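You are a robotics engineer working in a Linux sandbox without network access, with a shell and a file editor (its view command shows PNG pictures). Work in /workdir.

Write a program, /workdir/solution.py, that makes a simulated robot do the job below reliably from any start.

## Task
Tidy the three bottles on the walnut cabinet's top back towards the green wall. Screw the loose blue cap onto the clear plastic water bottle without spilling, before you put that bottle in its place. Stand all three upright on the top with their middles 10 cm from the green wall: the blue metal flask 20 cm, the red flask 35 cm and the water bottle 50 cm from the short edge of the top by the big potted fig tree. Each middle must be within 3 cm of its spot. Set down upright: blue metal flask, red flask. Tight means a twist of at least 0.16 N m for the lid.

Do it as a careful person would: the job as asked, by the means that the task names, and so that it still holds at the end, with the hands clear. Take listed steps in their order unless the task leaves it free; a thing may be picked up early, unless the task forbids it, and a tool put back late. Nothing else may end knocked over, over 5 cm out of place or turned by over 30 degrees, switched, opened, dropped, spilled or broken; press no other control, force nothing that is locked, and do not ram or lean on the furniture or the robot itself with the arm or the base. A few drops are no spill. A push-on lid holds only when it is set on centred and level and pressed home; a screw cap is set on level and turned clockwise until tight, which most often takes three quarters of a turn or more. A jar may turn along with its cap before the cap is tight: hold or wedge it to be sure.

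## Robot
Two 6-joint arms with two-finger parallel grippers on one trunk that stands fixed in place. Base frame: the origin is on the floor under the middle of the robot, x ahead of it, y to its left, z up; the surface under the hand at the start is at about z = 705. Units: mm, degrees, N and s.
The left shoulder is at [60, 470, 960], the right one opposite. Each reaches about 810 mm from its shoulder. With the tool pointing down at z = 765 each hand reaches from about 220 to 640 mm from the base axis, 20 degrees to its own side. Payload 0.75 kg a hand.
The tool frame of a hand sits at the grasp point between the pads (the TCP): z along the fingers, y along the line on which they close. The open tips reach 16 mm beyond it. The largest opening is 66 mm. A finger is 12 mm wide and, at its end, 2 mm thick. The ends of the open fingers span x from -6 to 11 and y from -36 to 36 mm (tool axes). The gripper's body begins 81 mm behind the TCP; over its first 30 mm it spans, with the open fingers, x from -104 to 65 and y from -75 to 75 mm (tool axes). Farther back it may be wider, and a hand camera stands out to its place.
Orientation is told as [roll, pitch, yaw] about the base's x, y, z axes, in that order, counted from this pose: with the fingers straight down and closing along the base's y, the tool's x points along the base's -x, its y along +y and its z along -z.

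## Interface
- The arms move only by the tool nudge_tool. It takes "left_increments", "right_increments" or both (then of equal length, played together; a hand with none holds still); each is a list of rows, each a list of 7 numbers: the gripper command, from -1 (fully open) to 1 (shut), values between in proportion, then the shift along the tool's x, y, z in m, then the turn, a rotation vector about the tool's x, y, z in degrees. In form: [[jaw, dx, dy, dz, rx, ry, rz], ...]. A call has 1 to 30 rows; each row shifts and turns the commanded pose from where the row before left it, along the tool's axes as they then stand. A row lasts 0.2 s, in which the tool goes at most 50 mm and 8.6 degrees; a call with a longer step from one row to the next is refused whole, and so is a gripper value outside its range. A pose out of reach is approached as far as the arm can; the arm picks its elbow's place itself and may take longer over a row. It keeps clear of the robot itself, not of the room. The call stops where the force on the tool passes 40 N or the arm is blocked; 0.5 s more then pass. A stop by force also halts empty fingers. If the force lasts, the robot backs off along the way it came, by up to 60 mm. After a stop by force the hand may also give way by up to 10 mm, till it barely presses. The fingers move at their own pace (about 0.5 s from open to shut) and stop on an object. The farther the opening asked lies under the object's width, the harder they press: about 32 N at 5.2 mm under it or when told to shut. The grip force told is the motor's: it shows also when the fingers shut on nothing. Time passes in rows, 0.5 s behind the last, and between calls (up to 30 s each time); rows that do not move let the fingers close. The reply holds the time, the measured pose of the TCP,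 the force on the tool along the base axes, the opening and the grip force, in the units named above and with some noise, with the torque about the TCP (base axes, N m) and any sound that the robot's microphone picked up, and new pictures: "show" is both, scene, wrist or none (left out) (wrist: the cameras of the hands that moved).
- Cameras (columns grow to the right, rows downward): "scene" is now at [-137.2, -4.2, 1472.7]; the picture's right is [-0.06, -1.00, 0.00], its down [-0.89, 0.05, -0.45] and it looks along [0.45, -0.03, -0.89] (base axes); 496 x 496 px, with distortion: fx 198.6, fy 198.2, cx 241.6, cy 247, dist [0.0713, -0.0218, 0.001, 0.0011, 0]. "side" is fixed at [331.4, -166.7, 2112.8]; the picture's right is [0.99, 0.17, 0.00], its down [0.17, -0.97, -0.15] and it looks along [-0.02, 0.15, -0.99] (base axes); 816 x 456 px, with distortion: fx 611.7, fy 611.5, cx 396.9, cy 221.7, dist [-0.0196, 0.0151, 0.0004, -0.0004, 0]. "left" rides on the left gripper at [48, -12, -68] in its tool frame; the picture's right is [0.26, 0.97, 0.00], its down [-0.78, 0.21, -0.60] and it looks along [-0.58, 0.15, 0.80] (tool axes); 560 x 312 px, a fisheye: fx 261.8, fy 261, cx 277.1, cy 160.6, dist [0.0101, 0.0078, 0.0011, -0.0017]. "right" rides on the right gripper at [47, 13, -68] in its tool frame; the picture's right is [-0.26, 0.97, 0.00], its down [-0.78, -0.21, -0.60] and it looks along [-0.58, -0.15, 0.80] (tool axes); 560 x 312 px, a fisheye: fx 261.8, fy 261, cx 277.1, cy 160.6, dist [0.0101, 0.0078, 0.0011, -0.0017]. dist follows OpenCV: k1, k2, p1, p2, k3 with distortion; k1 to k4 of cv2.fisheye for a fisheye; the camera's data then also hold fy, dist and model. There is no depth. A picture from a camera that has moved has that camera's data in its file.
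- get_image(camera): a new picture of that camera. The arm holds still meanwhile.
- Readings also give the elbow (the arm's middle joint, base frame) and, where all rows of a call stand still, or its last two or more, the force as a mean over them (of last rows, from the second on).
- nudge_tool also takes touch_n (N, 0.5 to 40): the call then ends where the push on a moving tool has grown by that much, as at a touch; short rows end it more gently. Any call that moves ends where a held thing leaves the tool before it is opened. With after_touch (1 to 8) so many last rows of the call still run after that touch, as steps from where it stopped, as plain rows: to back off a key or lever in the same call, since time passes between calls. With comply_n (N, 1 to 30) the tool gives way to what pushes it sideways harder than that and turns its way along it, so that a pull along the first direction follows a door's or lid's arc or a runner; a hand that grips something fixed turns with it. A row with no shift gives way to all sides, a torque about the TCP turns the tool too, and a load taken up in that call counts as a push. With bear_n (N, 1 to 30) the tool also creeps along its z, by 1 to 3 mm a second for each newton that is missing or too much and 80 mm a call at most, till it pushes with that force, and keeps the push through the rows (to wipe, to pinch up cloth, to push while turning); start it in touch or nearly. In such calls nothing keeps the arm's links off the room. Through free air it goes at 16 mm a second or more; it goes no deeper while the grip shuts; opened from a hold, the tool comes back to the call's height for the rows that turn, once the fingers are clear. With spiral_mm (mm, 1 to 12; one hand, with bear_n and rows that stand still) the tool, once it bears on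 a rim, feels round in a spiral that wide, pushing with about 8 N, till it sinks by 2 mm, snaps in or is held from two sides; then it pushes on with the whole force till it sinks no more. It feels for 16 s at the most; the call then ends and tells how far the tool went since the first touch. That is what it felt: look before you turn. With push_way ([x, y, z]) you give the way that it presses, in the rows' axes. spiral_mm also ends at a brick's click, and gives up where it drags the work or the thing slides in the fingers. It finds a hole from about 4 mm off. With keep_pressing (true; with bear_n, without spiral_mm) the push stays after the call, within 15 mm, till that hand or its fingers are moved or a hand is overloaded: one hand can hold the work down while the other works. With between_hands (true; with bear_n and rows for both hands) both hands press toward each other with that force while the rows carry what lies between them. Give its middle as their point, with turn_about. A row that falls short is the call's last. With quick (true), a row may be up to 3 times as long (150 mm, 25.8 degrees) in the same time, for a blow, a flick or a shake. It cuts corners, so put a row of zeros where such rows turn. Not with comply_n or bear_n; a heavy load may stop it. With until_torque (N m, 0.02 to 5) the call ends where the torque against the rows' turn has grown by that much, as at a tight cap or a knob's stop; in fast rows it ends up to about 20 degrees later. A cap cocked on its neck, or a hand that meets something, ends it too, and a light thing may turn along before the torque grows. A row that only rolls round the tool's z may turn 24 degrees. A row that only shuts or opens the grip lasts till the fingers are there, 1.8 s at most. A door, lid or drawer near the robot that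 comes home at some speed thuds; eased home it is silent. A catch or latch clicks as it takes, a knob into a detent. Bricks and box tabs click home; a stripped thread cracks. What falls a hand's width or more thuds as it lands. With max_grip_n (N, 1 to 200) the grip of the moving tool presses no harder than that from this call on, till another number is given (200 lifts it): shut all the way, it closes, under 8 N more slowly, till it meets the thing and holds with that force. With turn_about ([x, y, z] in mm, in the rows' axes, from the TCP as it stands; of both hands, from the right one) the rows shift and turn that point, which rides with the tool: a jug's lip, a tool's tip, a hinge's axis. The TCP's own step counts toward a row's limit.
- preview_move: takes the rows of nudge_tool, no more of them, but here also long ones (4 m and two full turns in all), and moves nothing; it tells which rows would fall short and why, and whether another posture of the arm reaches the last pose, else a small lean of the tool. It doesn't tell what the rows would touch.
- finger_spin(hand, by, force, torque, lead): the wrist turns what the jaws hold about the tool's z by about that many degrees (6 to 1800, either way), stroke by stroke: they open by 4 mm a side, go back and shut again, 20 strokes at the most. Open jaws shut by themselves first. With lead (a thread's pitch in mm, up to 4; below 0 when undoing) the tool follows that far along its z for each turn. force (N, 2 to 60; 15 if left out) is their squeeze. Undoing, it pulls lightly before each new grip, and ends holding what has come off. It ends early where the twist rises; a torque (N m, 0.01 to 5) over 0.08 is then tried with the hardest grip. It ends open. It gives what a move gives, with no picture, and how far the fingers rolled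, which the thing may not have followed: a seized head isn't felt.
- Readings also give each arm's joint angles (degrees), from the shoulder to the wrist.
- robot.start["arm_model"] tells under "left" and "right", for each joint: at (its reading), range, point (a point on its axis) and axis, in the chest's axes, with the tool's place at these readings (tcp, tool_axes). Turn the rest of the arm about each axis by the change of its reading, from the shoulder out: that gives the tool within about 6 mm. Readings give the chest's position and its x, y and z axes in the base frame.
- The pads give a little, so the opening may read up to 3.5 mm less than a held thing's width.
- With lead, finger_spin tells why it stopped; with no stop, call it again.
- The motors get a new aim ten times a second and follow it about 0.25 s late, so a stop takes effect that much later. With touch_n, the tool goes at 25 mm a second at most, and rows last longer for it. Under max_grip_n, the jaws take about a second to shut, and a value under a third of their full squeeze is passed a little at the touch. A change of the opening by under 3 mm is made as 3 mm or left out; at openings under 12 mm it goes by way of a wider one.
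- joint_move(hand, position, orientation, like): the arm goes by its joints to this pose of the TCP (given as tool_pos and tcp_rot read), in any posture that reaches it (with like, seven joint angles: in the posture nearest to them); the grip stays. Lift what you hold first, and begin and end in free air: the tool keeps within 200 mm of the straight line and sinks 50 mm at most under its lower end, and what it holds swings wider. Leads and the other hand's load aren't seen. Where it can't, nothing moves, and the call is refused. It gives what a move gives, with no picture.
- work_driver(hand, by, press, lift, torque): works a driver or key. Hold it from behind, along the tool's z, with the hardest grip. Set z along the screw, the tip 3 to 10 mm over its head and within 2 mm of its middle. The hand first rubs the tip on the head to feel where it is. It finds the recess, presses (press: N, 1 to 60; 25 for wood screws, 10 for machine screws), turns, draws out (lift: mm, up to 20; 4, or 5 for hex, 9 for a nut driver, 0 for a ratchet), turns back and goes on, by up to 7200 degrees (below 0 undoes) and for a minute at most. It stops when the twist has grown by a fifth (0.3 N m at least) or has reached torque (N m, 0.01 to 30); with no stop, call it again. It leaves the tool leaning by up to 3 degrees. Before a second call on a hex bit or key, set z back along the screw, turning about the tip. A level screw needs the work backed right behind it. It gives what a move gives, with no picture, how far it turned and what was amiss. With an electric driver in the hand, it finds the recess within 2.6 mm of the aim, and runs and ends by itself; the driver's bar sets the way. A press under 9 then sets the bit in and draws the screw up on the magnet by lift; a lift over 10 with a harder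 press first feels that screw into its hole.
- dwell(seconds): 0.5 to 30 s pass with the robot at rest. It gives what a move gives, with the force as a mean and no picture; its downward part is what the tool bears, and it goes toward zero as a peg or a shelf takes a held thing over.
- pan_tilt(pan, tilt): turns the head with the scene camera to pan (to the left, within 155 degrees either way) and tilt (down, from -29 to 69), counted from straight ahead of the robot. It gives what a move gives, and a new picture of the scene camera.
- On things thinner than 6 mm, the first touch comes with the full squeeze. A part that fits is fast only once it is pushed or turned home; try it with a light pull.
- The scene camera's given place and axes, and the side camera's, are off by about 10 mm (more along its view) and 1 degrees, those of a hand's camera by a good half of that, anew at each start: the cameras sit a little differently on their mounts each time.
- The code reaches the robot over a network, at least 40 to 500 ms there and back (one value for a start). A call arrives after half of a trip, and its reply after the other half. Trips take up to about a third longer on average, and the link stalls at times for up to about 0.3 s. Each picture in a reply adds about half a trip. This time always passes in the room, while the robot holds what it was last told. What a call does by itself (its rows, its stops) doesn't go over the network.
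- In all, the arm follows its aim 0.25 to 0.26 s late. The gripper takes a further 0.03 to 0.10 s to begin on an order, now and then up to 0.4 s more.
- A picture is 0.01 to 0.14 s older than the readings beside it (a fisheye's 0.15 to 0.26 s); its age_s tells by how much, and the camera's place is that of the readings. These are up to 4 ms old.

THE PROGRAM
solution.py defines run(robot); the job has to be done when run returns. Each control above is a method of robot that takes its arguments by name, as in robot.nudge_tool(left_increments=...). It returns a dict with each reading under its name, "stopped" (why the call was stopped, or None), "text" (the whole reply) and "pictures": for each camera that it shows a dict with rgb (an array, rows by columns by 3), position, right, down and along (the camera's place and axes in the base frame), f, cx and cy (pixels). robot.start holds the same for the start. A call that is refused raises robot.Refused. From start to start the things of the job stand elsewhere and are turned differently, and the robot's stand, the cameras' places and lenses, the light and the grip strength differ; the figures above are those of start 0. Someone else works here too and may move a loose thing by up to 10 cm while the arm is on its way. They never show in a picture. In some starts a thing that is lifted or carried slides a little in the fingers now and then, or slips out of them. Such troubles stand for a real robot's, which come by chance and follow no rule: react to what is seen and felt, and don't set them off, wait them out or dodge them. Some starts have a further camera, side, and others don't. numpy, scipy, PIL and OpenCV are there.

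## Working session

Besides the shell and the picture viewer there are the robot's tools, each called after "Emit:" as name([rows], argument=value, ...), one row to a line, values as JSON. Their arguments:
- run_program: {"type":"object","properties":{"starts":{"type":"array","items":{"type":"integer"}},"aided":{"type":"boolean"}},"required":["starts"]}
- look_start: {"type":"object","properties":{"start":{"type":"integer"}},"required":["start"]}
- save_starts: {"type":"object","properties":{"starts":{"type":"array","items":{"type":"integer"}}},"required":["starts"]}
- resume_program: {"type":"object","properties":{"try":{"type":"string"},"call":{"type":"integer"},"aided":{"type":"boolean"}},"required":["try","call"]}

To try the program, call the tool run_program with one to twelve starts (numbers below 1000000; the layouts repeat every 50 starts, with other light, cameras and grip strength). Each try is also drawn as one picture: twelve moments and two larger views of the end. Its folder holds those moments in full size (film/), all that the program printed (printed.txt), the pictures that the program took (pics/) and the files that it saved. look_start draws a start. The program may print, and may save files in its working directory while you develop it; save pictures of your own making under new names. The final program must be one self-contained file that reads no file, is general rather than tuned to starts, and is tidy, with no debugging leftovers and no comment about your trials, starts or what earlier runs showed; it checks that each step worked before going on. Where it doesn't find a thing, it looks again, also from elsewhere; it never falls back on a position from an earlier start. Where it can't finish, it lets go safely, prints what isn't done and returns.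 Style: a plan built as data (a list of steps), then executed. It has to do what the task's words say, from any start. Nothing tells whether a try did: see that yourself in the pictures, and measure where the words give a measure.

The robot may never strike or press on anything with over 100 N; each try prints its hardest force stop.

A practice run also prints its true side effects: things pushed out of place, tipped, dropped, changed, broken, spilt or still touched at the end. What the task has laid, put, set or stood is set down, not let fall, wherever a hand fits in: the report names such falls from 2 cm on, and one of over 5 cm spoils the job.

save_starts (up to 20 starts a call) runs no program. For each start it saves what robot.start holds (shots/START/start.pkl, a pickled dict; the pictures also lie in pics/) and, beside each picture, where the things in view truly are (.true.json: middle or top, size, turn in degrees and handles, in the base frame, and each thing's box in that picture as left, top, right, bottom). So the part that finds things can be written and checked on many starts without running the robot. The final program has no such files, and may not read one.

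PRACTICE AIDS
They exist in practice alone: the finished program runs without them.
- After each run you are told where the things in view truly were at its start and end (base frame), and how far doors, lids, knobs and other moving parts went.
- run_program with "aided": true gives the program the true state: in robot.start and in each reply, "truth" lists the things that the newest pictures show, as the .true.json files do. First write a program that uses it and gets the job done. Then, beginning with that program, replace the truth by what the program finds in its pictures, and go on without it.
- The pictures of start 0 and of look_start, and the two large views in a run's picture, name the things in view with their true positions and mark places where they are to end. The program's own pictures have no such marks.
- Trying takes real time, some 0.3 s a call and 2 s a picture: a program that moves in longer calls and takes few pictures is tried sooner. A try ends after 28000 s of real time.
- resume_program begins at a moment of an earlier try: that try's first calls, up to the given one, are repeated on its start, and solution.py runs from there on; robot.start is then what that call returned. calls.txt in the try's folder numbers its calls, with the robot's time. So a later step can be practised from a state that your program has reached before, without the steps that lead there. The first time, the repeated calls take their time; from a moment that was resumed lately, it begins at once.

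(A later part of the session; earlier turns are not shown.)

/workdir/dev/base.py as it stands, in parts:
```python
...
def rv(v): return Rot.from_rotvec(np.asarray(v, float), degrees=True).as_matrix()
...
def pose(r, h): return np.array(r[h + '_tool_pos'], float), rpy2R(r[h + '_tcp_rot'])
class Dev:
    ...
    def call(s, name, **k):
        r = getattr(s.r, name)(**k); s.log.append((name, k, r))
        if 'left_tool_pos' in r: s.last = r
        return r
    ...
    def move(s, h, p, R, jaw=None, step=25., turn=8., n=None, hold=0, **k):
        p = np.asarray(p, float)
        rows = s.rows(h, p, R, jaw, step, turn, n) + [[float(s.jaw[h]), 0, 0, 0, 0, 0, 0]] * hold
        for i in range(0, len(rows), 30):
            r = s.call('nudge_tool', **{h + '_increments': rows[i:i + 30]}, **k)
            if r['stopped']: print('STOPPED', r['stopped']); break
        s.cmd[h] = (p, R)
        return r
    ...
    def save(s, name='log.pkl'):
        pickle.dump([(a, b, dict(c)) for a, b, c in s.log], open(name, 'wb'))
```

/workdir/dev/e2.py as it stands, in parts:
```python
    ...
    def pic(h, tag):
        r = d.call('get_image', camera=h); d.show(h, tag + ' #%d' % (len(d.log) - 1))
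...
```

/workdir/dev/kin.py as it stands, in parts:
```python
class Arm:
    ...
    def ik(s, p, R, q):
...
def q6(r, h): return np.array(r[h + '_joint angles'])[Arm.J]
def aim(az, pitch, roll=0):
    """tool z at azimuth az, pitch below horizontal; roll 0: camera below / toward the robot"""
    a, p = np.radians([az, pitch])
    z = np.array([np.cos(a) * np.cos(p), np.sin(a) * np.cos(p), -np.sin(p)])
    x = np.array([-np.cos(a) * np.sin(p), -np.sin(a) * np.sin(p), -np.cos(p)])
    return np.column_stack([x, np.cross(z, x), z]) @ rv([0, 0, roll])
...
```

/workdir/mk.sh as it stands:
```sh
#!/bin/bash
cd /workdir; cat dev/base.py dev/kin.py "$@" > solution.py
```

View /tmp/m.png

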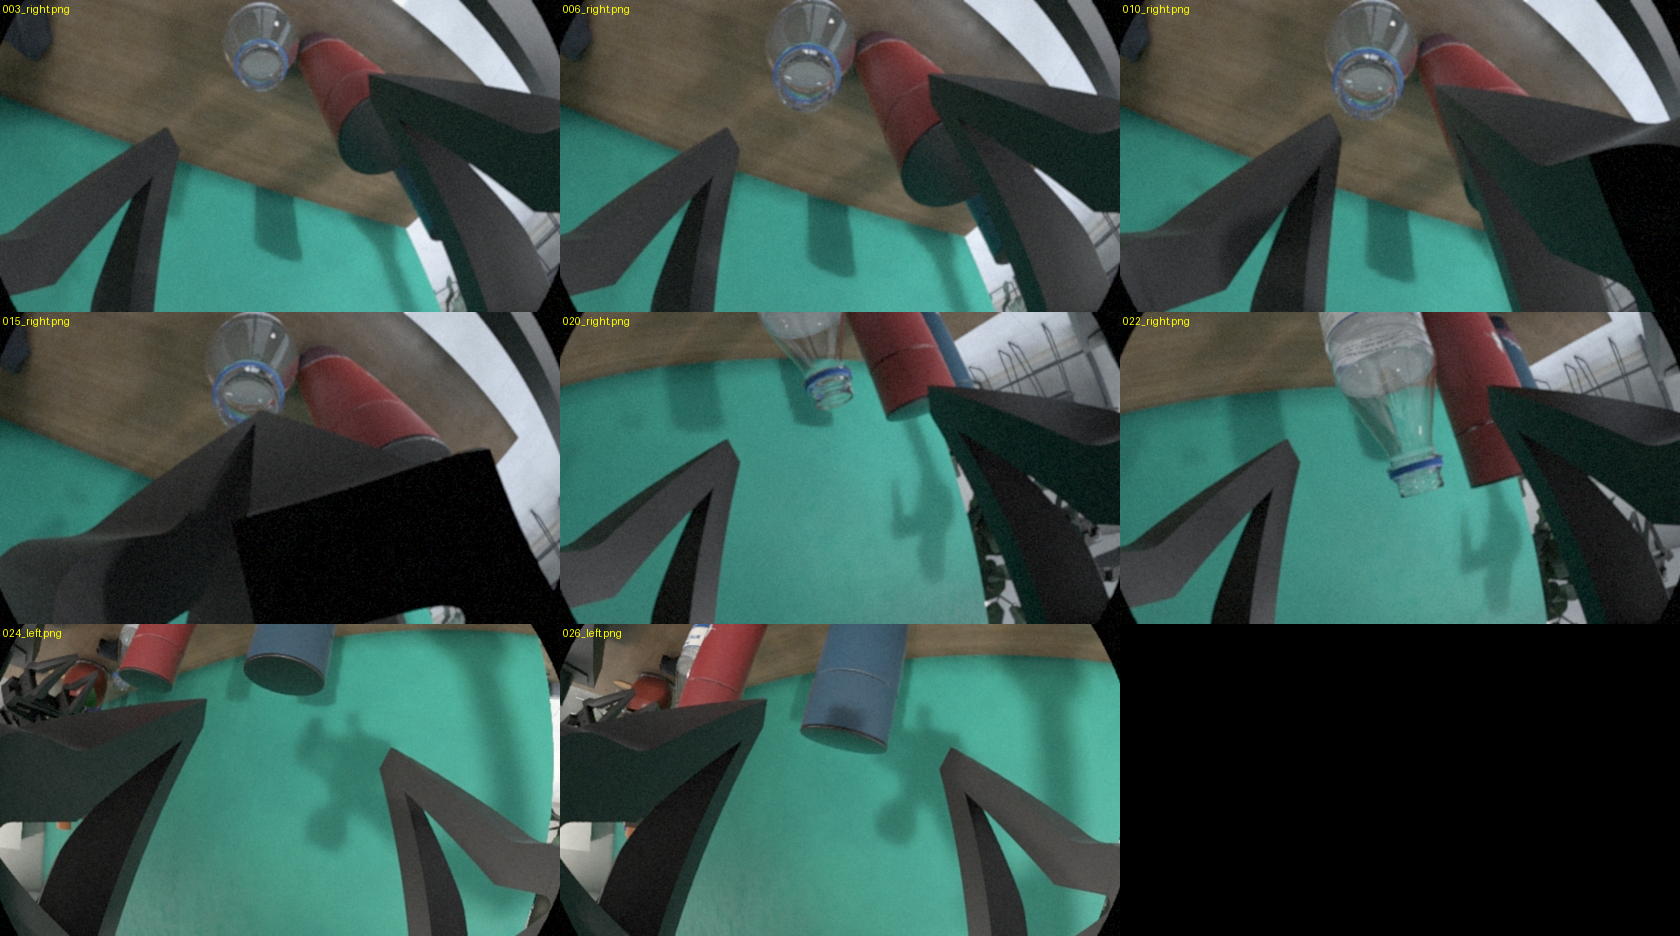

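```bash
cd /workdir && cat > dev/cam.py <<'E'
class Cam:
    def __init__(s, pic):
        s.p = np.array(pic['position'], float)
        s.R = Rot.from_matrix(np.column_stack([pic['right'], pic['down'], pic['along']])).as_matrix()
        s.f = np.array([pic['f'], pic.get('fy', pic['f'])]); s.c = np.array([pic['cx'], pic['cy']])
        s.k = np.array(pic.get('dist', [0] * 5), float); s.fish = pic.get('model') == 'fisheye'
        s.rgb = pic.get('rgb')
    def moved(s, x):
        o = Cam.__new__(Cam); o.__dict__.update(s.__dict__)
        o.p = s.p + x[:3]; o.R = rv(x[3:6]) @ s.R
        return o
    def pix(s, v):
        v = np.asarray(v, float); k = s.k
        if s.fish:
            r = np.hypot(v[..., 0], v[..., 1]) + 1e-9; t = np.arctan2(r, v[..., 2]); t2 = t * t
            d = t * (1 + t2 * (k[0] + t2 * (k[1] + t2 * (k[2] + t2 * k[3]))))
            return v[..., :2] * (d / r)[..., None] * s.f + s.c
        x = v[..., 0] / v[..., 2]; y = v[..., 1] / v[..., 2]; r2 = x * x + y * y
        g = 1 + r2 * (k[0] + r2 * (k[1] + r2 * k[4]))
        return np.stack([x * g + 2 * k[2] * x * y + k[3] * (r2 + 2 * x * x), y * g + k[2] * (r2 + 2 * y * y) + 2 * k[3] * x * y], -1) * s.f + s.c
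    def proj(s, P): return s.pix((np.asarray(P, float) - s.p) @ s.R)
    def dirs(s, uv):
        m = (np.asarray(uv, float) - s.c) / s.f; k = s.k
        if s.fish:
            d = np.linalg.norm(m, axis=-1) + 1e-9; t = d.copy()
            for _ in range(8):
                t2 = t * t; t = d / (1 + t2 * (k[0] + t2 * (k[1] + t2 * (k[2] + t2 * k[3]))))
            return np.concatenate([m * (np.sin(t) / d)[..., None], np.cos(t)[..., None]], -1)
        v = np.concatenate([m, np.ones(m.shape[:-1] + (1,))], -1)
        for _ in range(12): v[..., :2] += m - (s.pix(v) - s.c) / s.f
        return v / np.linalg.norm(v, axis=-1, keepdims=True)
    def rays(s, uv): return s.dirs(uv) @ s.R.T
    def on_z(s, uv, z):
        r = s.rays(uv); return s.p + r * ((z - s.p[2]) / r[..., 2])[..., None]
def ring(c, r, n=48):
    a = np.arange(n) * 2 * np.pi / n
    return np.asarray(c, float) + r * np.stack([np.cos(a), np.sin(a), 0 * a], -1)
E
cat > dev/lib.py <<'E'
for f in ('base','kin','cam'): exec(open(f'/workdir/dev/{f}.py').read())
import json, glob
from scipy.optimize import least_squares
from PIL import Image
E
cat > /tmp/a.py <<'E'
exec(open('/workdir/dev/lib.py').read())
def box(cam,t):
    c=t['centre']; r=t['size'][0]/2; z0,z1=t['foot_top_z']
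    P=np.vstack([ring([c[0],c[1],z0],r),ring([c[0],c[1],z1],r)])
    u=cam.proj(P); return np.r_[u.min(0),u.max(0)]
for i in range(40):
    s=pickle.load(open(f'/workdir/shots/{i}/start.pkl','rb'))
    for h in ('left','right'):
        cam=Cam(s['pictures'][h]); T=[t for t in json.load(open(f'/workdir/shots/{i}/pics/000_{h}.true.json'))['things'] if 'box' in t and t['name'] in('lid','flask cap','vacuum flask')]
        def res(x):
            c=cam.moved(x); o=[]
            for t in T:
                b=np.array(t['box'],float); e=box(c,t)-b; ok=(b>0)&(b<[559,311,559,311]); o+=list(e[ok])
            return np.array(o)
        if len(T)<3 or len(res(np.zeros(6)))<12: continue
        r=least_squares(res,np.zeros(6),loss='soft_l1')
        c=cam.moved(r.x); p,R=pose(s,h)
        tcp=c.p+rv(r.x[3:])@(p-cam.p)
        print(i,h,len(r.fun),'rms',round(float(np.sqrt(np.mean(r.fun**2))),1),'dcam',r.x[:3],'drot',r.x[3:],'dtcp',tcp-p,'q',q6(s,h))
E
python3 /tmp/a.py
```

```text
0 left 19 rms 9.5 dcam [35.  -9.5 14.3] drot [-0.5  2.8  1.5] dtcp [31.2 -8.8 11.8] q [ 59.9  12.8  67.9   0.  100.   59.8]
0 right 12 rms 13.2 dcam [-16.7   3.2  -4.6] drot [ 7.3  7.3 -7.3] dtcp [-27.2   7.  -11.2] q [33.6  9.6 84.5  0.  86.4 33.5]
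1 left 18 rms 13.6 dcam [-2.9 -2.1 12.5] drot [-1.9 -0.5 -3.7] dtcp [-1.4 -7.6 12.5] q [50.4  8.5 80.2  0.  92.  50.2]
1 right 12 rms 17.5 dcam [-77.9  -9.6  18.7] drot [ 8.3 -7.3 -5.1] dtcp [-70.5  -4.6  23.6] q [50.9 11.2 82.3  0.  87.1 50.8]
2 left 13 rms 8.3 dcam [ -2.4 -14.3   7.5] drot [-1.   0.9  3. ] dtcp [ -4.1 -13.    6.6] q [39.6  3.4 86.4 -0.1 90.8 39.5]
2 right 15 rms 16.5 dcam [-44.3  12.6  48.9] drot [ 4.8 -0.2 -1.2] dtcp [-44.3  17.3  48.1] q [ 56.5  41.5  33.2  -0.1 105.7  56.4]
3 left 16 rms 17.3 dcam [ 2.3 -5.5 -0.2] drot [-4.4 -0.2  7.4] dtcp [ 1.  -4.9 -1. ] q [32.1 -2.1 85.2  0.  97.4 32. ]
3 right 15 rms 6.6 dcam [-82.6  14.  -10.6] drot [  0.8 -12.   -4.4] dtcp [-70.7  10.7   0.5] q [ 60.8  20.6  55.    0.  105.1  60.7]
4 left 19 rms 15.5 dcam [-5.2 -9.3 11. ] drot [ 3.1 -1.8 -0.8] dtcp [-2.8 -6.4 13.4] q [51.  12.1 81.1  0.  87.5 50.9]
4 right 15 rms 4.3 dcam [-13.5  29.1  33.3] drot [-5.1 -1.5  1.6] dtcp [-11.3  24.5  35.9] q [50.4  8.8 76.5  0.  95.3 50.3]
5 left 12 rms 22.5 dcam [-46.3 -21.  -30.5] drot [  0.5 -27.9 -24.2] dtcp [-19.1 -47.4   0.5] q [36.5 12.1 81.2  0.  87.5 36.4]
5 right 17 rms 6.7 dcam [-42.7 -16.5  10.1] drot [ 2.9 -3.1  1.2] dtcp [-38.8 -12.1  12.1] q [60.6 18.3 63.4  0.  99.1 60.5]
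6 left 19 rms 7.6 dcam [17.3 -3.4 25.7] drot [-0.7  3.1 -0.8] dtcp [13.7 -4.9 22.9] q [49.9  5.9 77.2  0.  97.6 49.9]
7 left 18 rms 8.9 dcam [4.7 2.8 8.4] drot [-0.7  0.4  0.5] dtcp [4.1 2.4 7.9] q [50.8 11.3 82.4  0.  87.  50.7]
7 right 13 rms 6.1 dcam [-11.1  -8.9  24. ] drot [ 0.7 -1.5 -0.9] dtcp [-9.4 -8.7 25.1] q [52.4 19.1 71.   0.  90.6 52.2]
8 left 15 rms 19.6 dcam [-23.5 -33.7  19.7] drot [ 3.6 -3.1 -3.1] dtcp [-19.1 -32.4  23.3] q [51.6 15.3 76.6  0.  88.8 51.5]
8 right 14 rms 13.9 dcam [-42.8   8.7  40.9] drot [-0.4 -2.7 -3.4] dtcp [-40.5   5.5  43.3] q [50.2  7.4 78.6  0.  94.6 50.1]
9 right 15 rms 11.2 dcam [-59.6  47.7   8.5] drot [-2.2 -9.7 -5.6] dtcp [-50.6  40.2  18. ] q [61.8 25.5 57.   0.  98.2 61.7]
10 left 16 rms 15.4 dcam [ -8.5 -10.8   7.8] drot [-3.8  0.2  7.7] dtcp [-10.7  -9.    6.6] q [51.2 13.1 79.7  0.1 87.8 51.1]
10 right 13 rms 15.5 dcam [-80.5  45.2  19.6] drot [ -2.7 -12.3  -7.4] dtcp [-69.4  35.5  31.6] q [41.8 12.1 81.1  0.  87.5 41.7]
11 left 13 rms 13.4 dcam [ 3.8 -4.4 -0.7] drot [ 2.  -1.9  0.7] dtcp [ 5.8 -1.5  1.5] q [52.  17.1 74.1  0.  89.6 51.9]
11 right 18 rms 8.5 dcam [-34.3   4.1  11.6] drot [-2.5 -5.3 -1.5] dtcp [-28.7  -0.   16.8] q [ 50.3   8.6  71.3   0.1 100.7  50.1]
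12 left 19 rms 8.8 dcam [-2.8 -9.2  2.5] drot [ 4.1 -3.8 -0.5] dtcp [ 1.7 -5.   6.7] q [59.7  9.3 72.4  0.  99.  59.7]
12 right 14 rms 9.4 dcam [-58.5 -22.2  10. ] drot [ 1.3 -6.6 -4.1] dtcp [-52.  -24.3  15.6] q [51.  11.9 74.1  0.  94.8 50.9]
13 left 20 rms 6.8 dcam [-19.1  -0.4   8.4] drot [-1.8 -1.9 -1.8] dtcp [-16.5  -4.    9.6] q [50.3  8.4 76.2  0.  96.2 50.2]
13 right 18 rms 8.1 dcam [-6.1 -6.5 22.9] drot [ 0.8 -0.4 -3.5] dtcp [-6.4 -8.5 23.1] q [60.3 14.8 69.9 -0.1 95.8 60.2]
14 left 20 rms 7.9 dcam [-30.4 -41.7  22.8] drot [ 5.3 -0.8  1.7] dtcp [-29.9 -34.1  25. ] q [ 60.2  15.   64.2   0.1 101.4  60. ]
14 right 17 rms 5.3 dcam [-41.3  -5.7   2. ] drot [ 1.6 -6.8  2. ] dtcp [-33.2  -2.    7.8] q [ 50.1   7.6  69.8  -0.1 103.1  50. ]
15 left 17 rms 12.1 dcam [-2.5 -5.3  4.6] drot [ 2.4 -0.4  3.4] dtcp [-2.9  0.4  5.7] q [59.7  9.3 75.7  0.  95.6 59.7]
15 right 17 rms 10.8 dcam [-39.8  36.7  21.6] drot [-2.1 -6.1 -0.5] dtcp [-33.   34.   27.5] q [51.1 12.2 74.2  0.  94.2 50.9]
16 left 14 rms 24.4 dcam [11.8  4.4 -7.5] drot [-2.5  0.7  3.7] dtcp [10.1  4.4 -8.7] q [51.5 14.6 77.7  0.1 88.5 51.3]
16 right 17 rms 7.3 dcam [-55.4  34.6   5.2] drot [-1.5 -8.2 -0.9] dtcp [-46.5  32.1  13. ] q [ 60.1  14.5  64.5   0.  101.8  60. ]
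17 left 16 rms 11.3 dcam [  6.1 -10.9   0.3] drot [ 0.8 -0.3  4.4] dtcp [ 5.1 -6.3  0.8] q [ 38.   -2.6  80.4  -0.1 102.8  37.8]
17 right 17 rms 8.7 dcam [-17.9 -64.    8.5] drot [9.1 1.2 1.6] dtcp [-19.2 -51.7   6.4] q [ 62.   29.3  43.5   0.  108.   61.8]
18 left 19 rms 12.3 dcam [-2.4 11.1  6.6] drot [ 0.9  0.9 -0.7] dtcp [-3.3 11.7  6.1] q [51.2 13.1 79.8 -0.1 87.9 51.1]
19 left 19 rms 11.8 dcam [-6.5 -6.4  8.7] drot [-1.7 -0.2 -0.3] dtcp [-6.3 -8.6  8.5] q [52.6 20.4 69.1  0.  91.3 52.5]
20 left 16 rms 17.9 dcam [-17.8 -12.1  59.2] drot [-3.5  0.1 10.6] dtcp [-21.1  -7.9  58. ] q [50.9 11.8 81.7  0.1 87.2 50.8]
20 right 16 rms 7.1 dcam [-21.6 -78.  -16.4] drot [10.7 -3.9 -1.9] dtcp [-17.3 -67.2 -14.5] q [49.9  5.6 81.7  0.  93.4 49.9]
21 left 16 rms 7.2 dcam [-0.7 -8.3  5.8] drot [ 0.3 -1.6 -0.3] dtcp [ 1.3 -8.1  7.3] q [ 49.   -1.2  73.8   0.  108.   48.9]
21 right 12 rms 13.0 dcam [-70.1  47.   -7.7] drot [ -5.3 -14.1 -11.6] dtcp [-59.3  30.6   7.1] q [53.6 25.1 61.8  0.  93.9 53.5]
22 left 14 rms 12.5 dcam [-61.4 -18.9  -1.2] drot [  5.3 -13.8   5.3] dtcp [-48.1  -8.3  13.3] q [ 50.3   9.1  70.1   0.  101.6  50.2]
22 right 12 rms 8.5 dcam [-79.6  -8.6  25.3] drot [ 4.5 -8.6 -5.3] dtcp [-71.1  -8.3  32.2] q [51.4 14.4 78.   0.1 88.3 51.2]
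25 left 16 rms 11.8 dcam [ 2.4 -6.1 17.2] drot [0.8 0.7 0.5] dtcp [ 1.4 -4.8 16.8] q [52.7 21.  68.2  0.2 91.4 52.6]
26 left 20 rms 7.4 dcam [-15.1 -24.8  27.9] drot [ 5.6 -1.8  0.3] dtcp [-13.1 -18.1  31.2] q [60.  12.6 73.3  0.1 94.9 59.9]
26 right 20 rms 6.6 dcam [-32.6  18.4  21. ] drot [ 1.8 -3.2  0.1] dtcp [-28.9  20.6  23.3] q [ 60.1  15.1  63.8   0.  101.8  60.1]
27 left 18 rms 15.2 dcam [-9.2 -2.  -4.8] drot [ 0.9 -1.4 -1.2] dtcp [-7.2 -1.9 -3.4] q [54.1 28.2 56.8  0.1 95.9 54.1]
27 right 14 rms 5.7 dcam [-59.8  32.4  12.2] drot [-3.8 -8.3 -1.6] dtcp [-51.1  26.7  20.8] q [41.   9.  85.2  0.1 86.4 40.8]
28 left 14 rms 17.4 dcam [-6.3 -4.1 38.5] drot [-1.3  1.8 -4.6] dtcp [-7.8 -9.2 36.9] q [51.2 13.3 79.4  0.1 87.9 51.1]
28 right 14 rms 8.2 dcam [-19.7   5.3  14.8] drot [2.3 0.2 2.2] dtcp [-19.5   9.8  14.2] q [ 49.4   3.2  71.7   0.  105.5  49.3]
29 left 19 rms 12.6 dcam [23.   3.7 16.4] drot [0.5 3.8 2.1] dtcp [17.8  6.  13.4] q [61.1 21.7 60.9  0.  98.3 61. ]
30 left 14 rms 18.6 dcam [-6.  14.  33.2] drot [-1.2 -0.3 -2.9] dtcp [-5.2 10.1 33.3] q [54.6 30.  53.7  0.  97.1 54.4]
30 right 15 rms 10.1 dcam [-26.5  17.1  10.3] drot [ 1.7 -3.2 -2.2] dtcp [-23.2  17.1  12.7] q [37.8 -4.7 92.5  0.  92.7 37.7]
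31 left 20 rms 8.3 dcam [ 2.6 -3.3  1.7] drot [ 1.3 -1.2 -2. ] dtcp [ 4.5 -3.5  3. ] q [59.8 10.8 71.   0.  98.7 59.7]
31 right 13 rms 11.9 dcam [ 51.3 -38.7   9.6] drot [3.9 4.9 8.4] dtcp [ 46.4 -27.5   5.3] q [53.4 23.7 64.1  0.  93.  53.3]
32 left 15 rms 16.0 dcam [-25.2 -20.   -8.3] drot [  5.1 -14.2   4.8] dtcp [-11.3 -10.1   6.5] q [50.9 11.2 82.5 -0.1 87.  50.7]
33 left 14 rms 15.5 dcam [ 28.4  18.3 -22. ] drot [2.1 0.2 7.2] dtcp [ 25.8  26.7 -21.4] q [41.6 11.5 82.  -0.1 87.1 41.6]
33 right 16 rms 9.0 dcam [-35.3  17.1   7.7] drot [-2.  -4.6 -3.7] dtcp [-31.1  11.7  12.2] q [61.1 21.6 60.5  0.  98.5 61. ]
34 left 16 rms 16.1 dcam [ -4.2 -29.7  69.2] drot [ 4.4  2.1 -2.1] dtcp [ -6.2 -26.2  68.6] q [50.7 10.1 84.   0.  86.6 50.5]
34 right 17 rms 6.9 dcam [-49.9 -52.3  -5.1] drot [ 6.2 -8.  -0.2] dtcp [-40.9 -45.5   1.1] q [50.4  9.2 71.7  0.1 99.8 50.3]
35 left 16 rms 13.0 dcam [-8.3  0.7 15.1] drot [-0.7 -2.7 -0.1] dtcp [-5.1 -0.3 17.2] q [52.7 20.9 68.3  0.  91.5 52.6]
35 right 14 rms 4.3 dcam [-77.1  52.7  14.7] drot [ 0.2 -9.7 -9.5] dtcp [-69.2  44.3  23.5] q [41.4 11.  82.7  0.  87.  41.3]
36 left 19 rms 13.6 dcam [ 6.3  4.1 -2.3] drot [-0.1 -2.  -2.5] dtcp [ 9.2  1.8 -0.5] q [51.1 12.6 80.5  0.  87.6 50.9]
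36 right 15 rms 19.4 dcam [ 4.4  5.3 25.1] drot [-2.1  2.4  3.5] dtcp [ 2.3  5.5 23.6] q [52.6 20.1 69.5  0.  91.1 52.5]
37 left 19 rms 10.1 dcam [ 9.3 11.  11.4] drot [-2.4  2.4 -0.4] dtcp [6.5 7.7 8.9] q [51.6 15.2 76.9  0.1 88.7 51.4]
38 left 14 rms 11.3 dcam [-69.  -35.7 -11. ] drot [  7.1 -18.6   6.7] dtcp [-52.1 -22.    9. ] q [ 50.    7.3  71.3   0.  102.1  49.9]
38 right 16 rms 6.1 dcam [51.3 -8.5 27. ] drot [-0.8  2.9  5.8] dtcp [49.1 -4.4 24.7] q [ 59.9  11.3  68.7  -0.1 100.5  59.8]
39 left 19 rms 11.8 dcam [ 2.2 -0.9  2.8] drot [ 1.5 -1.4  3. ] dtcp [2.9 3.4 4.4] q [51.1 12.8 73.5  0.  94.5 51. ]
39 right 12 rms 8.9 dcam [-14.6   3.7  21.8] drot [-1.4 -3.1  0.7] dtcp [-10.8   2.6  24.7] q [40.9  9.1 85.2  0.2 86.2 40.8]
```

```bash
cd /workdir && cat > /tmp/a.py <<'E'
exec(open('/workdir/dev/lib.py').read())
tiles=[]
for i in range(40):
    s=pickle.load(open(f'/workdir/shots/{i}/start.pkl','rb'))
    tiles.append(cv2.resize(s['pictures']['left' if i%2 else 'right']['rgb'],(224,125),interpolation=cv2.INTER_AREA))
W=np.vstack([np.hstack(tiles[k*7:k*7+7]) for k in range(5)])
Image.fromarray(W).save('/tmp/m.png')
for c in ('left','right','scene','side'):
    A=[]
    for i in range(40):
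        s=pickle.load(open(f'/workdir/shots/{i}/start.pkl','rb'))
        im=cv2.GaussianBlur(s['pictures'][c]['rgb'].astype(np.float32),(0,0),1.5)+4
        a=np.log(im[...,1]/im[...,0]); b=np.log(im[...,2]/im[...,1]); l=im.mean(-1)
        wall=(a>0.45)&(b<0.12)&(l>40); wood=(a<-0.05)&(a>-0.55)&(b<-0.15); fl=(l>130)&(a<0.3)
        A.append([np.median(x[m]) if m.any() else np.nan for m in (wall,wood,fl) for x in (a,b,l)])
    np.set_printoptions(precision=2)
    print(c); print(np.nanmin(A,0)); print(np.nanmedian(A,0)); print(np.nanmax(A,0))
E
python3 /tmp/a.py
```

```text
left
[  1.04  -0.17  72.1   -0.18  -0.31  41.37  -0.     0.02 148.43]
[  1.11  -0.11  89.82  -0.12  -0.24  54.33   0.05   0.08 190.44]
[  1.22  -0.04 115.91  -0.06  -0.19  71.42   0.12   0.14 225.27]
right
[  1.05  -0.15  64.01  -0.15  -0.28  44.2   -0.01  -0.   134.44]
[  1.11  -0.1   92.54  -0.11  -0.23  67.83   0.05   0.04 226.62]
[  1.21  -0.05 116.59  -0.08  -0.18  83.5    0.09   0.1  258.25]
scene
[  0.99  -0.2   46.35  -0.27  -0.35  34.31  -0.06  -0.01 136.74]
[  1.14  -0.09  55.49  -0.12  -0.25  43.17   0.07   0.09 163.29]
[  1.34  -0.    66.96  -0.06  -0.18  55.52   0.2    0.17 206.87]
side
[  0.92  -0.15  43.88  -0.21  -0.3   31.93  -0.03   0.04 134.18]
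[  1.13  -0.09  55.32  -0.12  -0.22  43.83   0.07   0.09 150.65]
[  1.3   -0.04  78.81  -0.06  -0.19  60.71   0.17   0.14 198.21]
```

View /tmp/m.png

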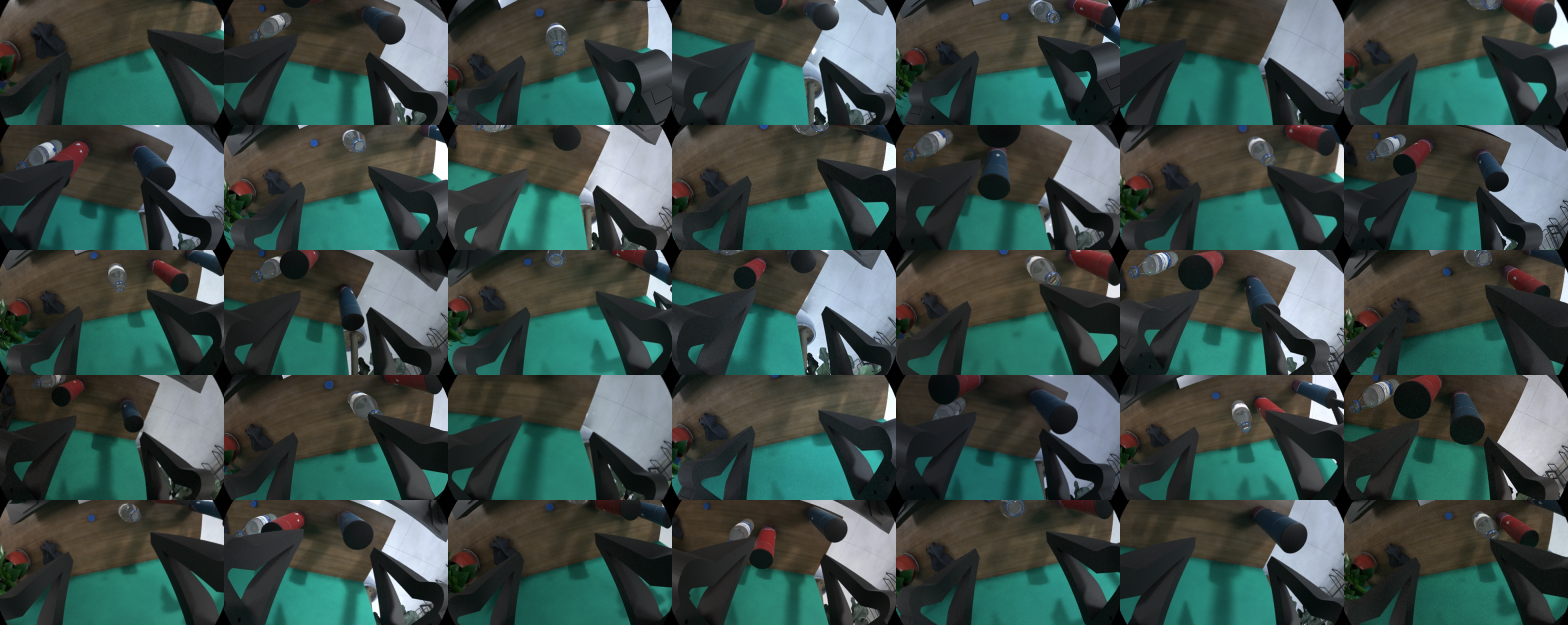

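```bash
cd /workdir && cat > dev/vis.py <<'E'
from scipy.optimize import least_squares
from scipy import ndimage as ndi
def chroma(rgb, sig=1.0):
    im = cv2.GaussianBlur(rgb.astype(np.float32), (0, 0), sig) + 4
    return np.log(im[..., 1] / im[..., 0]), np.log(im[..., 2] / im[..., 1]), im.mean(-1)
def classes(rgb):
    a, b, l = chroma(rgb)
    return dict(wall=(a > .7) & (b < .1) & (b > -.4) & (l > 22), wood=(a < .2) & (a > -.5) & (b < -.11) & (l > 15) & (l < 130),
                floor=(np.abs(a) < .25) & (b > -.08) & (l > 85), red=(a < -.6) & (l > 15), blue=(a > .25) & (b > .14) & (b < .5), cap=(b > .5) & (a > .3),
                dark=(l < 40) & (b > -.11))
def sample(im, uv):
    uv = np.asarray(uv, np.float32)
    return cv2.remap(im, uv[..., 0], uv[..., 1], cv2.INTER_LINEAR, borderMode=cv2.BORDER_CONSTANT, borderValue=(np.nan,) * 4)
def snap(img, uv, nrm, reach=3.):
    """subpixel position of the strongest colour step along the normals"""
    s = np.arange(-reach - 1, reach + 1.01, .5); tan = nrm[:, ::-1] * [1, -1]
    prof = np.mean([sample(img, uv[:, None] + k * tan[:, None] + s[None, :, None] * nrm[:, None]) for k in (-1.5, -.5, .5, 1.5)], 0)
    g = np.linalg.norm(prof[:, 2:] - prof[:, :-2], axis=-1); s = s[1:-1]
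    bad = np.isnan(g).any(1); g = np.nan_to_num(g)
    i = np.clip(g.argmax(1), 1, len(s) - 2); k = np.arange(len(uv))
    l, m, r = g[k, i - 1], g[k, i], g[k, i + 1]
    off = s[i] + .5 * np.clip(.5 * (l - r) / np.minimum(l - 2 * m + r, -1e-6), -1, 1)
    return uv + off[:, None] * nrm, np.where(bad | (np.abs(off) > reach), 0, m)
def border(A, B, gap=3):
    """points on the border between two masks, with the normals from A to B"""
    d = cv2.GaussianBlur(B.astype(np.float32) - A, (0, 0), 2.)
    near = lambda M: cv2.blur(M.astype(np.float32), (4 * gap + 1,) * 2) > .22
    edge = ((d[:-1, :-1] > 0) != (d[1:, :-1] > 0)) | ((d[:-1, :-1] > 0) != (d[:-1, 1:] > 0))
    v, u = np.nonzero(edge & (near(A) & near(B))[:-1, :-1])
    gy, gx = np.gradient(d); n = np.stack([gx[v, u], gy[v, u]], -1)
    return np.stack([u + .5, v + .5], -1), n / (np.linalg.norm(n, axis=1)[:, None] + 1e-9)
def line_points(cam, uv, P, D, tol=12.):
    """of the pixels uv those on one straight line near the line P + t D"""
    n0 = np.cross(P - cam.p, D); n0 /= np.linalg.norm(n0)
    r = cam.rays(uv); keep = np.abs(r @ n0) < np.radians(tol); uv, r = uv[keep], r[keep]
    if len(r) < 12: return uv[:0]
    g = np.random.default_rng(0); i, j = g.integers(len(r), size=(2, 300))
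    n = np.cross(r[i], r[j]); ln = np.linalg.norm(n, axis=1); n = n[ln > .03] / ln[ln > .03, None]
    n = n[np.abs(n @ n0) > np.cos(np.radians(tol))]
    if not len(n): return uv[:0]
    inl = np.abs(n @ r.T) < .8 / cam.f[0]; inl = inl[inl.sum(1).argmax()]
    return uv[inl] if inl.sum() >= 12 else uv[:0]
def room_lines(cam, wx, ey):
    C = classes(cam.rgb); img = cv2.GaussianBlur(cam.rgb.astype(np.float32), (0, 0), .8); c = np.array([wx, ey, 705.]); out = []
    for A, B, D in ((C['wood'], C['wall'], [0, 1., 0]), (C['wood'], C['floor'], [1., 0, 0]), (C['wall'], ~C['wall'], [0, 0, 1.])):
        uv, n = border(A, B)
        if len(uv):
            uv, st = snap(img, uv, n); uv = uv[st > 3]
        out.append((line_points(cam, uv, c, np.array(D)) if len(uv) else uv, np.array(D)))
    return out
def line_res(cam, uv, P, D):
    n = np.cross(P - cam.p, D); n /= np.linalg.norm(n)
    return cam.rays(uv) @ n * cam.f[0]
def draw(cam, curves=(), pts=(), scale=2):
    im = cv2.resize((255 * (cam.rgb / 255.) ** .7).astype(np.uint8), None, fx=scale, fy=scale, interpolation=cv2.INTER_CUBIC)
    for P in curves:
        for u in (cam.proj(P) + .5) * scale - .5:
            if np.abs(u).max() < 5000: cv2.circle(im, tuple(np.round(u).astype(int)), 1, (255, 255, 0), -1)
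    for U in pts:
        for u in (np.asarray(U).reshape(-1, 2) + .5) * scale - .5: cv2.circle(im, tuple(np.round(u).astype(int)), 1, (255, 0, 255), -1)
    return im
E
cat > dev/lib.py <<'E'
for f in ('base','kin','cam','vis'): exec(open(f'/workdir/dev/{f}.py').read())
import json, glob
from PIL import Image
def load(i): return pickle.load(open(f'/workdir/shots/{i}/start.pkl','rb'))
def truth(i):
    T={}
    for f in glob.glob(f'/workdir/shots/{i}/pics/*.true.json'):
        for t in json.load(open(f))['things']: T[(t['name'],tuple(t.get('centre',t.get('top'))))]=t
    return list(T.values())
def room(T):
    t=[t for t in T if 'top' in t]
    if not t: return None
    t=t[0]['top']; return round((t[0]+190)/50)*50, round((t[1]+331)/50)*50
def cyl_outline(cam,c,r,z0,z1,n=14):
    v=cam.p[:2]-c[:2]; d=np.linalg.norm(v); a0=np.arctan2(v[1],v[0]); P=[];N=[]
    da=np.arccos(min(1,r/d))
    if d>r:
        for sg in (-1,1):
            e=np.array([np.cos(a0+sg*da),np.sin(a0+sg*da),0])
            for z in np.linspace(z0,z1,n): P.append(np.array([c[0],c[1],z])+r*e); N.append(e)
    return np.array(P).reshape(-1,3),np.array(N).reshape(-1,3)
def top_outline(cam,c,r,z,n=40,far=True):
    P=ring([c[0],c[1],z],r,n); N=(P-[c[0],c[1],z])/r
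    k=np.sum((cam.p-P)*N,1)<0 if far else np.ones(n,bool)
    return P[k],N[k]
def true_pose(cam,T,RF=33.,verbose=False):
    wx,ey=room(T); c=np.array([wx,ey,705.]); L=room_lines(cam,wx,ey)
    img=cv2.GaussianBlur(cam.rgb.astype(np.float32),(0,0),.8)
    def res(x,obs):
        k=cam.moved(x); o=[x[:3]/10,x[3:]/4]
        for uv,D in L:
            if len(uv): o.append(line_res(k,uv,c,D)*min(1,np.sqrt(40/len(uv))))
        if obs is not None: o.append(np.sum((k.proj(obs[0])-obs[1])*obs[2],1))
        return np.concatenate(o)
    x=least_squares(res,np.zeros(6),args=(None,),loss='cauchy').x
    obs=None
    for reach in (8,6,4,2.5,2):
        k=cam.moved(x); P=[];N=[]
        for t in T:
            if t['name']=='flask cap':
                for p,n in (cyl_outline(k,np.array(t['centre']),RF,770,915),top_outline(k,t['centre'],RF,926)): P.append(p);N.append(n)
            if t['name']=='lid' and t['centre'][2]<720:
                p,n=top_outline(k,t['centre'],16,717.5,24);P.append(p);N.append(n)
                p,n=top_outline(k,t['centre'],16,705.5,24,False);kk=np.sum((k.p-p)*n,1)>0;P.append(p[kk]);N.append(n[kk])
        if not P: break
        P=np.vstack(P);N=np.vstack(N); uv=k.proj(P)
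        T3=np.cross(N,P-k.p); T3/=np.linalg.norm(T3,axis=1)[:,None]
        side=np.abs(np.sum(N*(P-k.p),1))<1e-3*np.linalg.norm(P-k.p,axis=1)
        tan=np.where(side[:,None],[0,0,1.],np.cross([0,0,1.],N))
        t2=k.proj(P+.1*tan)-uv; t2/=np.linalg.norm(t2,axis=1)[:,None]; n2=t2[:,::-1]*[1,-1]
        e,st=snap(img,uv,n2,reach); ok=st>3
        obs=(P[ok],e[ok],n2[ok])
        r=least_squares(res,x,args=(obs,),loss='cauchy',f_scale=.7); x=r.x
    k=cam.moved(x)
    inl=np.abs(r.fun[-len(obs[0]):])<1 if obs is not None and len(obs[0]) else np.zeros(0,bool)
    cov=np.linalg.inv(r.jac.T@r.jac)*.25
    info=dict(n=[len(u) for u,_ in L],inl=(int(inl.sum()),len(inl)),sd=np.sqrt(np.diag(cov)),L=L,obs=obs)
    return k,x,info
def overlay(k,T,info,scale=1):
    wx,ey=room(T); s=np.linspace(0,1,40)[:,None]; c=np.array([wx,ey,705.])
    cur=[c+s*[0,-900,0],c+s*[-380,0,0],c+s*[0,0,500]]
    for t in T:
        if t['name']=='flask cap': cur+=[ring([*t['centre'][:2],926],33,24),ring([*t['centre'][:2],705],33,12)]
        if t['name']=='lid': cur+=[ring([*t['centre'][:2],t['foot_top_z'][1]],16,10)]
        if t['name']=='water bottle': cur+=[ring([*t['centre'][:2],918],14,10)]
    return draw(k,cur,[u[::4] for u,_ in info['L']],scale)
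E
cat > /tmp/a.py <<'E'
exec(open('/workdir/dev/lib.py').read())
tiles=[];A={'left':[],'right':[]}
for i in range(40):
    s=load(i);T=truth(i)
    if room(T) is None: continue
    for h in ('left','right'):
        cam=Cam(s['pictures'][h]); k,x,info=true_pose(cam,T)
        p,R=pose(s,h); tcp=k.p+rv(x[3:])@(p-cam.p)
        if info['sd'][3:].max()<.35 and info['inl'][0]>.6*info['inl'][1]:
            A[h].append(np.r_[x,tcp-p])
            if len(A[h])<9: print(i,h,info['n'],info['inl'],'dcam',x[:3],'drot',x[3:],'dtcp',tcp-p)
        if i<6: tiles.append(overlay(k,T,info))
for h in A: print(h,len(A[h]),np.mean(A[h],0),np.std(A[h],0))
Image.fromarray(np.vstack([np.hstack(tiles[k*3:k*3+3]) for k in range(3)])).save('/tmp/m.png')
E
time python3 /tmp/a.py
```

```text
0 left [175, 111, 129] (85, 87) dcam [ 6.6 -6.3 -4.5] drot [-1.  -1.5  0.4] dtcp [ 8.3 -7.2 -3.5]
1 right [260, 105, 50] (12, 17) dcam [-8.7 10.3  1.7] drot [ 4.   1.4 -5.5] dtcp [-11.6  10.7  -0.2]
2 left [307, 97, 128] (53, 60) dcam [  0.1 -12.5   3. ] drot [-1.6  0.7  5.4] dtcp [ -1.9 -10.2   2.1]
2 right [207, 117, 15] (12, 19) dcam [-1.4 -2.2 19.6] drot [ 5.8  5.1 -2.6] dtcp [-8.1  2.9 14.5]
3 left [339, 93, 155] (64, 78) dcam [-3.5 -9.9  3.6] drot [-4.1  0.2  4. ] dtcp [ -4.5 -11.6   2.7]
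3 right [198, 47, 23] (15, 18) dcam [-238.   167.3   15. ] drot [-11.4 -13.8 -12. ] dtcp [-229.   144.5   32.8]
4 left [161, 61, 105] (83, 97) dcam [-3.8 -5.3  8.2] drot [ 1.8 -2.1 -0.9] dtcp [-1.1 -3.9 10.5]
4 right [179, 19, 14] (58, 72) dcam [-4.3  2.1 10.8] drot [-2.1 -1.3  2.2] dtcp [-2.4  1.5 12.3]
5 left [319, 122, 138] (3, 3) dcam [-13.   -6.   -0.5] drot [-0.7 -2.1 -0.6] dtcp [-10.3  -7.4   1.1]
5 right [204, 102, 0] (78, 83) dcam [-4.2 -0.8  6.2] drot [0.6 1.6 1.6] dtcp [-5.7  1.1  4.9]
6 left [156, 90, 138] (87, 93) dcam [ 4.6 -2.3 15.3] drot [-0.9  1.5 -0.9] dtcp [ 3.  -4.3 13.8]
6 right [208, 27, 22] (34, 36) dcam [-3.7 11.5 -1. ] drot [-1.2 -4.8 -1.5] dtcp [1.5 8.8 3.4]
7 left [235, 20, 114] (68, 72) dcam [3.9 4.2 1.9] drot [-1.   0.3  0.8] dtcp [3.3 3.7 1.4]
7 right [189, 80, 0] (59, 65) dcam [-7.8  1.1  9.4] drot [-1.2 -1.3  0.1] dtcp [-6.3 -0.2 10.8]
8 left [241, 34, 141] (42, 44) dcam [ 8.7  1.5 -5.6] drot [-1.1  0.   0.3] dtcp [ 8.6  0.4 -5.8]
8 right [223, 83, 35] (19, 24) dcam [-0.2 -4.2  6.7] drot [-0.2  2.  -2.4] dtcp [-3.1 -6.4  5.2]
left 36 [-26.5   7.1  -1.   -0.7  -2.   -0.3 -24.4   5.8   1. ] [99.4 22.   8.7  2.8  5.5  4.2 94.4 16.8  8.9]
right 36 [-31.6  17.3   1.9  -0.8  -2.   -1.5 -30.1  15.1   4.2] [84.  47.2  8.8  3.7  5.5  3.3 80.  41.3  9.6]
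real	0m13.204s
user	0m13.292s
sys	0m0.080s
```

View /tmp/m.png

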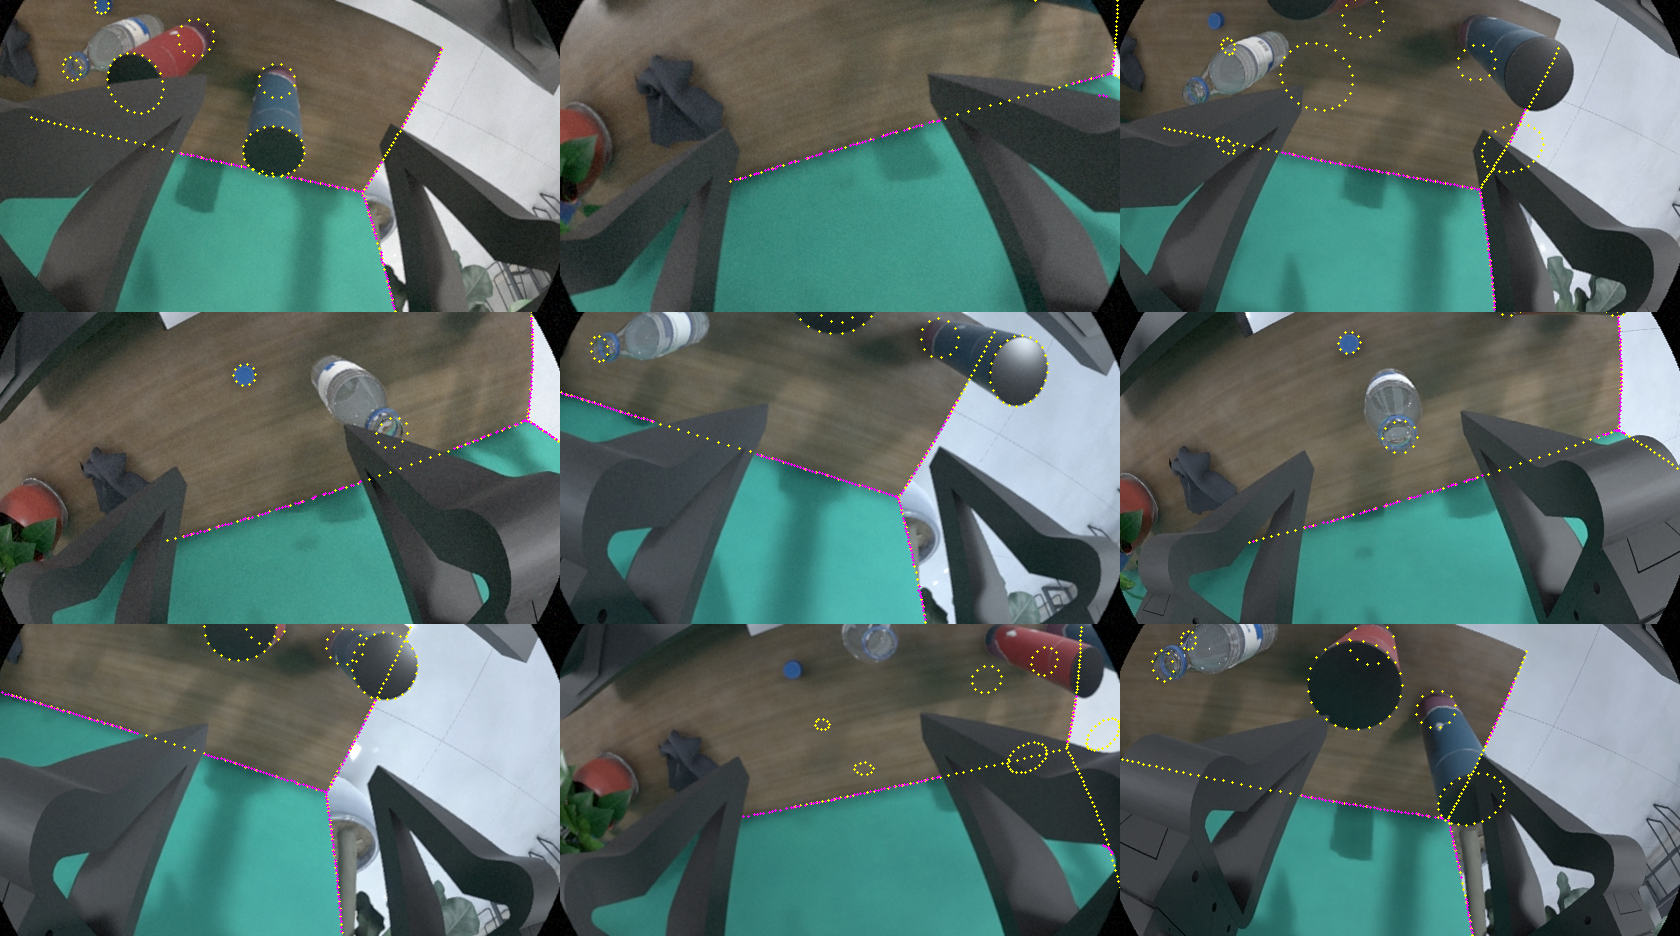

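```bash
cd /workdir && python3 - <<'E'
import re
s=open('dev/vis.py').read()
s+='''
def solve(fun, x, nprior, scale=1., iters=12):
    """Gauss-Newton; the first nprior residuals are plain, the others robust"""
    x = np.array(x, float)
    for it in range(iters):
        r = fun(x); J = np.stack([(fun(x + 1e-3 * e) - r) / 1e-3 for e in np.eye(len(x))], 1)
        sc = max(scale, 1.5 * np.median(np.abs(r[nprior:]))) if len(r) > nprior else scale
        w = 1 / (1 + (r / sc) ** 2); w[:nprior] = 1
        H = J.T @ (J * w[:, None]); dx = -np.linalg.solve(H, J.T @ (w * r)); x += dx
        if np.abs(dx).max() < .005: break
    return x, fun(x), np.linalg.inv(H)
'''
open('dev/vis.py','w').write(s)
s=open('dev/lib.py').read()
s=s.replace("x=least_squares(res,np.zeros(6),args=(None,),loss='cauchy').x","x,fun,cov=solve(lambda x:res(x,None),x0,6)")
s=s.replace("r=least_squares(res,x,args=(obs,),loss='cauchy',f_scale=.7); x=r.x","x,fun,cov=solve(lambda x:res(x,obs),x,6,.7)")
s=s.replace("r.fun[","fun[").replace("cov=np.linalg.inv(r.jac.T@r.jac)*.25","cov=cov*.25").replace("RF=33.,verbose=False","RF=33.,x0=np.zeros(6)").replace("o=[x[:3]/10,x[3:]/4]","o=[x[:3]/6,x[3:]/2]").replace("(8,6,4,2.5,2)","(12,8,6,4,2.5,2)")
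open('dev/lib.py','w').write(s)
E
cat > dev/e3.py <<'E'
def run(robot):
    d = Dev(robot); g = np.random.default_rng(1)
    T = robot.start['truth']; top = [t for t in T if 'top' in t][0]['top']; wx, ey = top[0] + 190, top[1] + 331
    def pic(h, tag): d.call('get_image', camera=h); d.log[-1][1]['tag'] = tag
    for h, sg in (('left', 1), ('right', -1)):
        arm = Arm(robot.start, h); o = 'right' if h == 'left' else 'left'
        d.move(o, [250, -sg * 380, 1120], aim(sg * 20, 80))
        for k in range(22):
            for _ in range(500):
                p = np.array([g.uniform(260, wx - 170), g.uniform(0, 300) if sg > 0 else g.uniform(-230, 50), g.uniform(990, 1060)])
                az = np.degrees(np.arctan2(p[1] - sg * 470, p[0] - 60))
                R = aim(az + g.uniform(-10, 10), g.uniform(55, 95), g.uniform(-20, 110) * (-1 if sg > 0 else 0.4))
                q, e = arm.ik(p, R, q6(d.last, h))
                if e < 1 and q[4] > 25: break
            d.move(h, p, R, step=40, hold=1); pic(h, 'pose')
        d.move(h, [wx - 250, sg * 150, 1100], aim(-sg * 30, 50))
        for j in (-1, -0.5, 0, 0.5, 0.9):
            d.move(h, *d.cmd[h], jaw=j, hold=3); pic(h, 'jaw')
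        d.move(h, *d.cmd[h], jaw=-1, hold=3)
    d.save()
E
./mk.sh dev/e3.py
```

```text
(no output)
```

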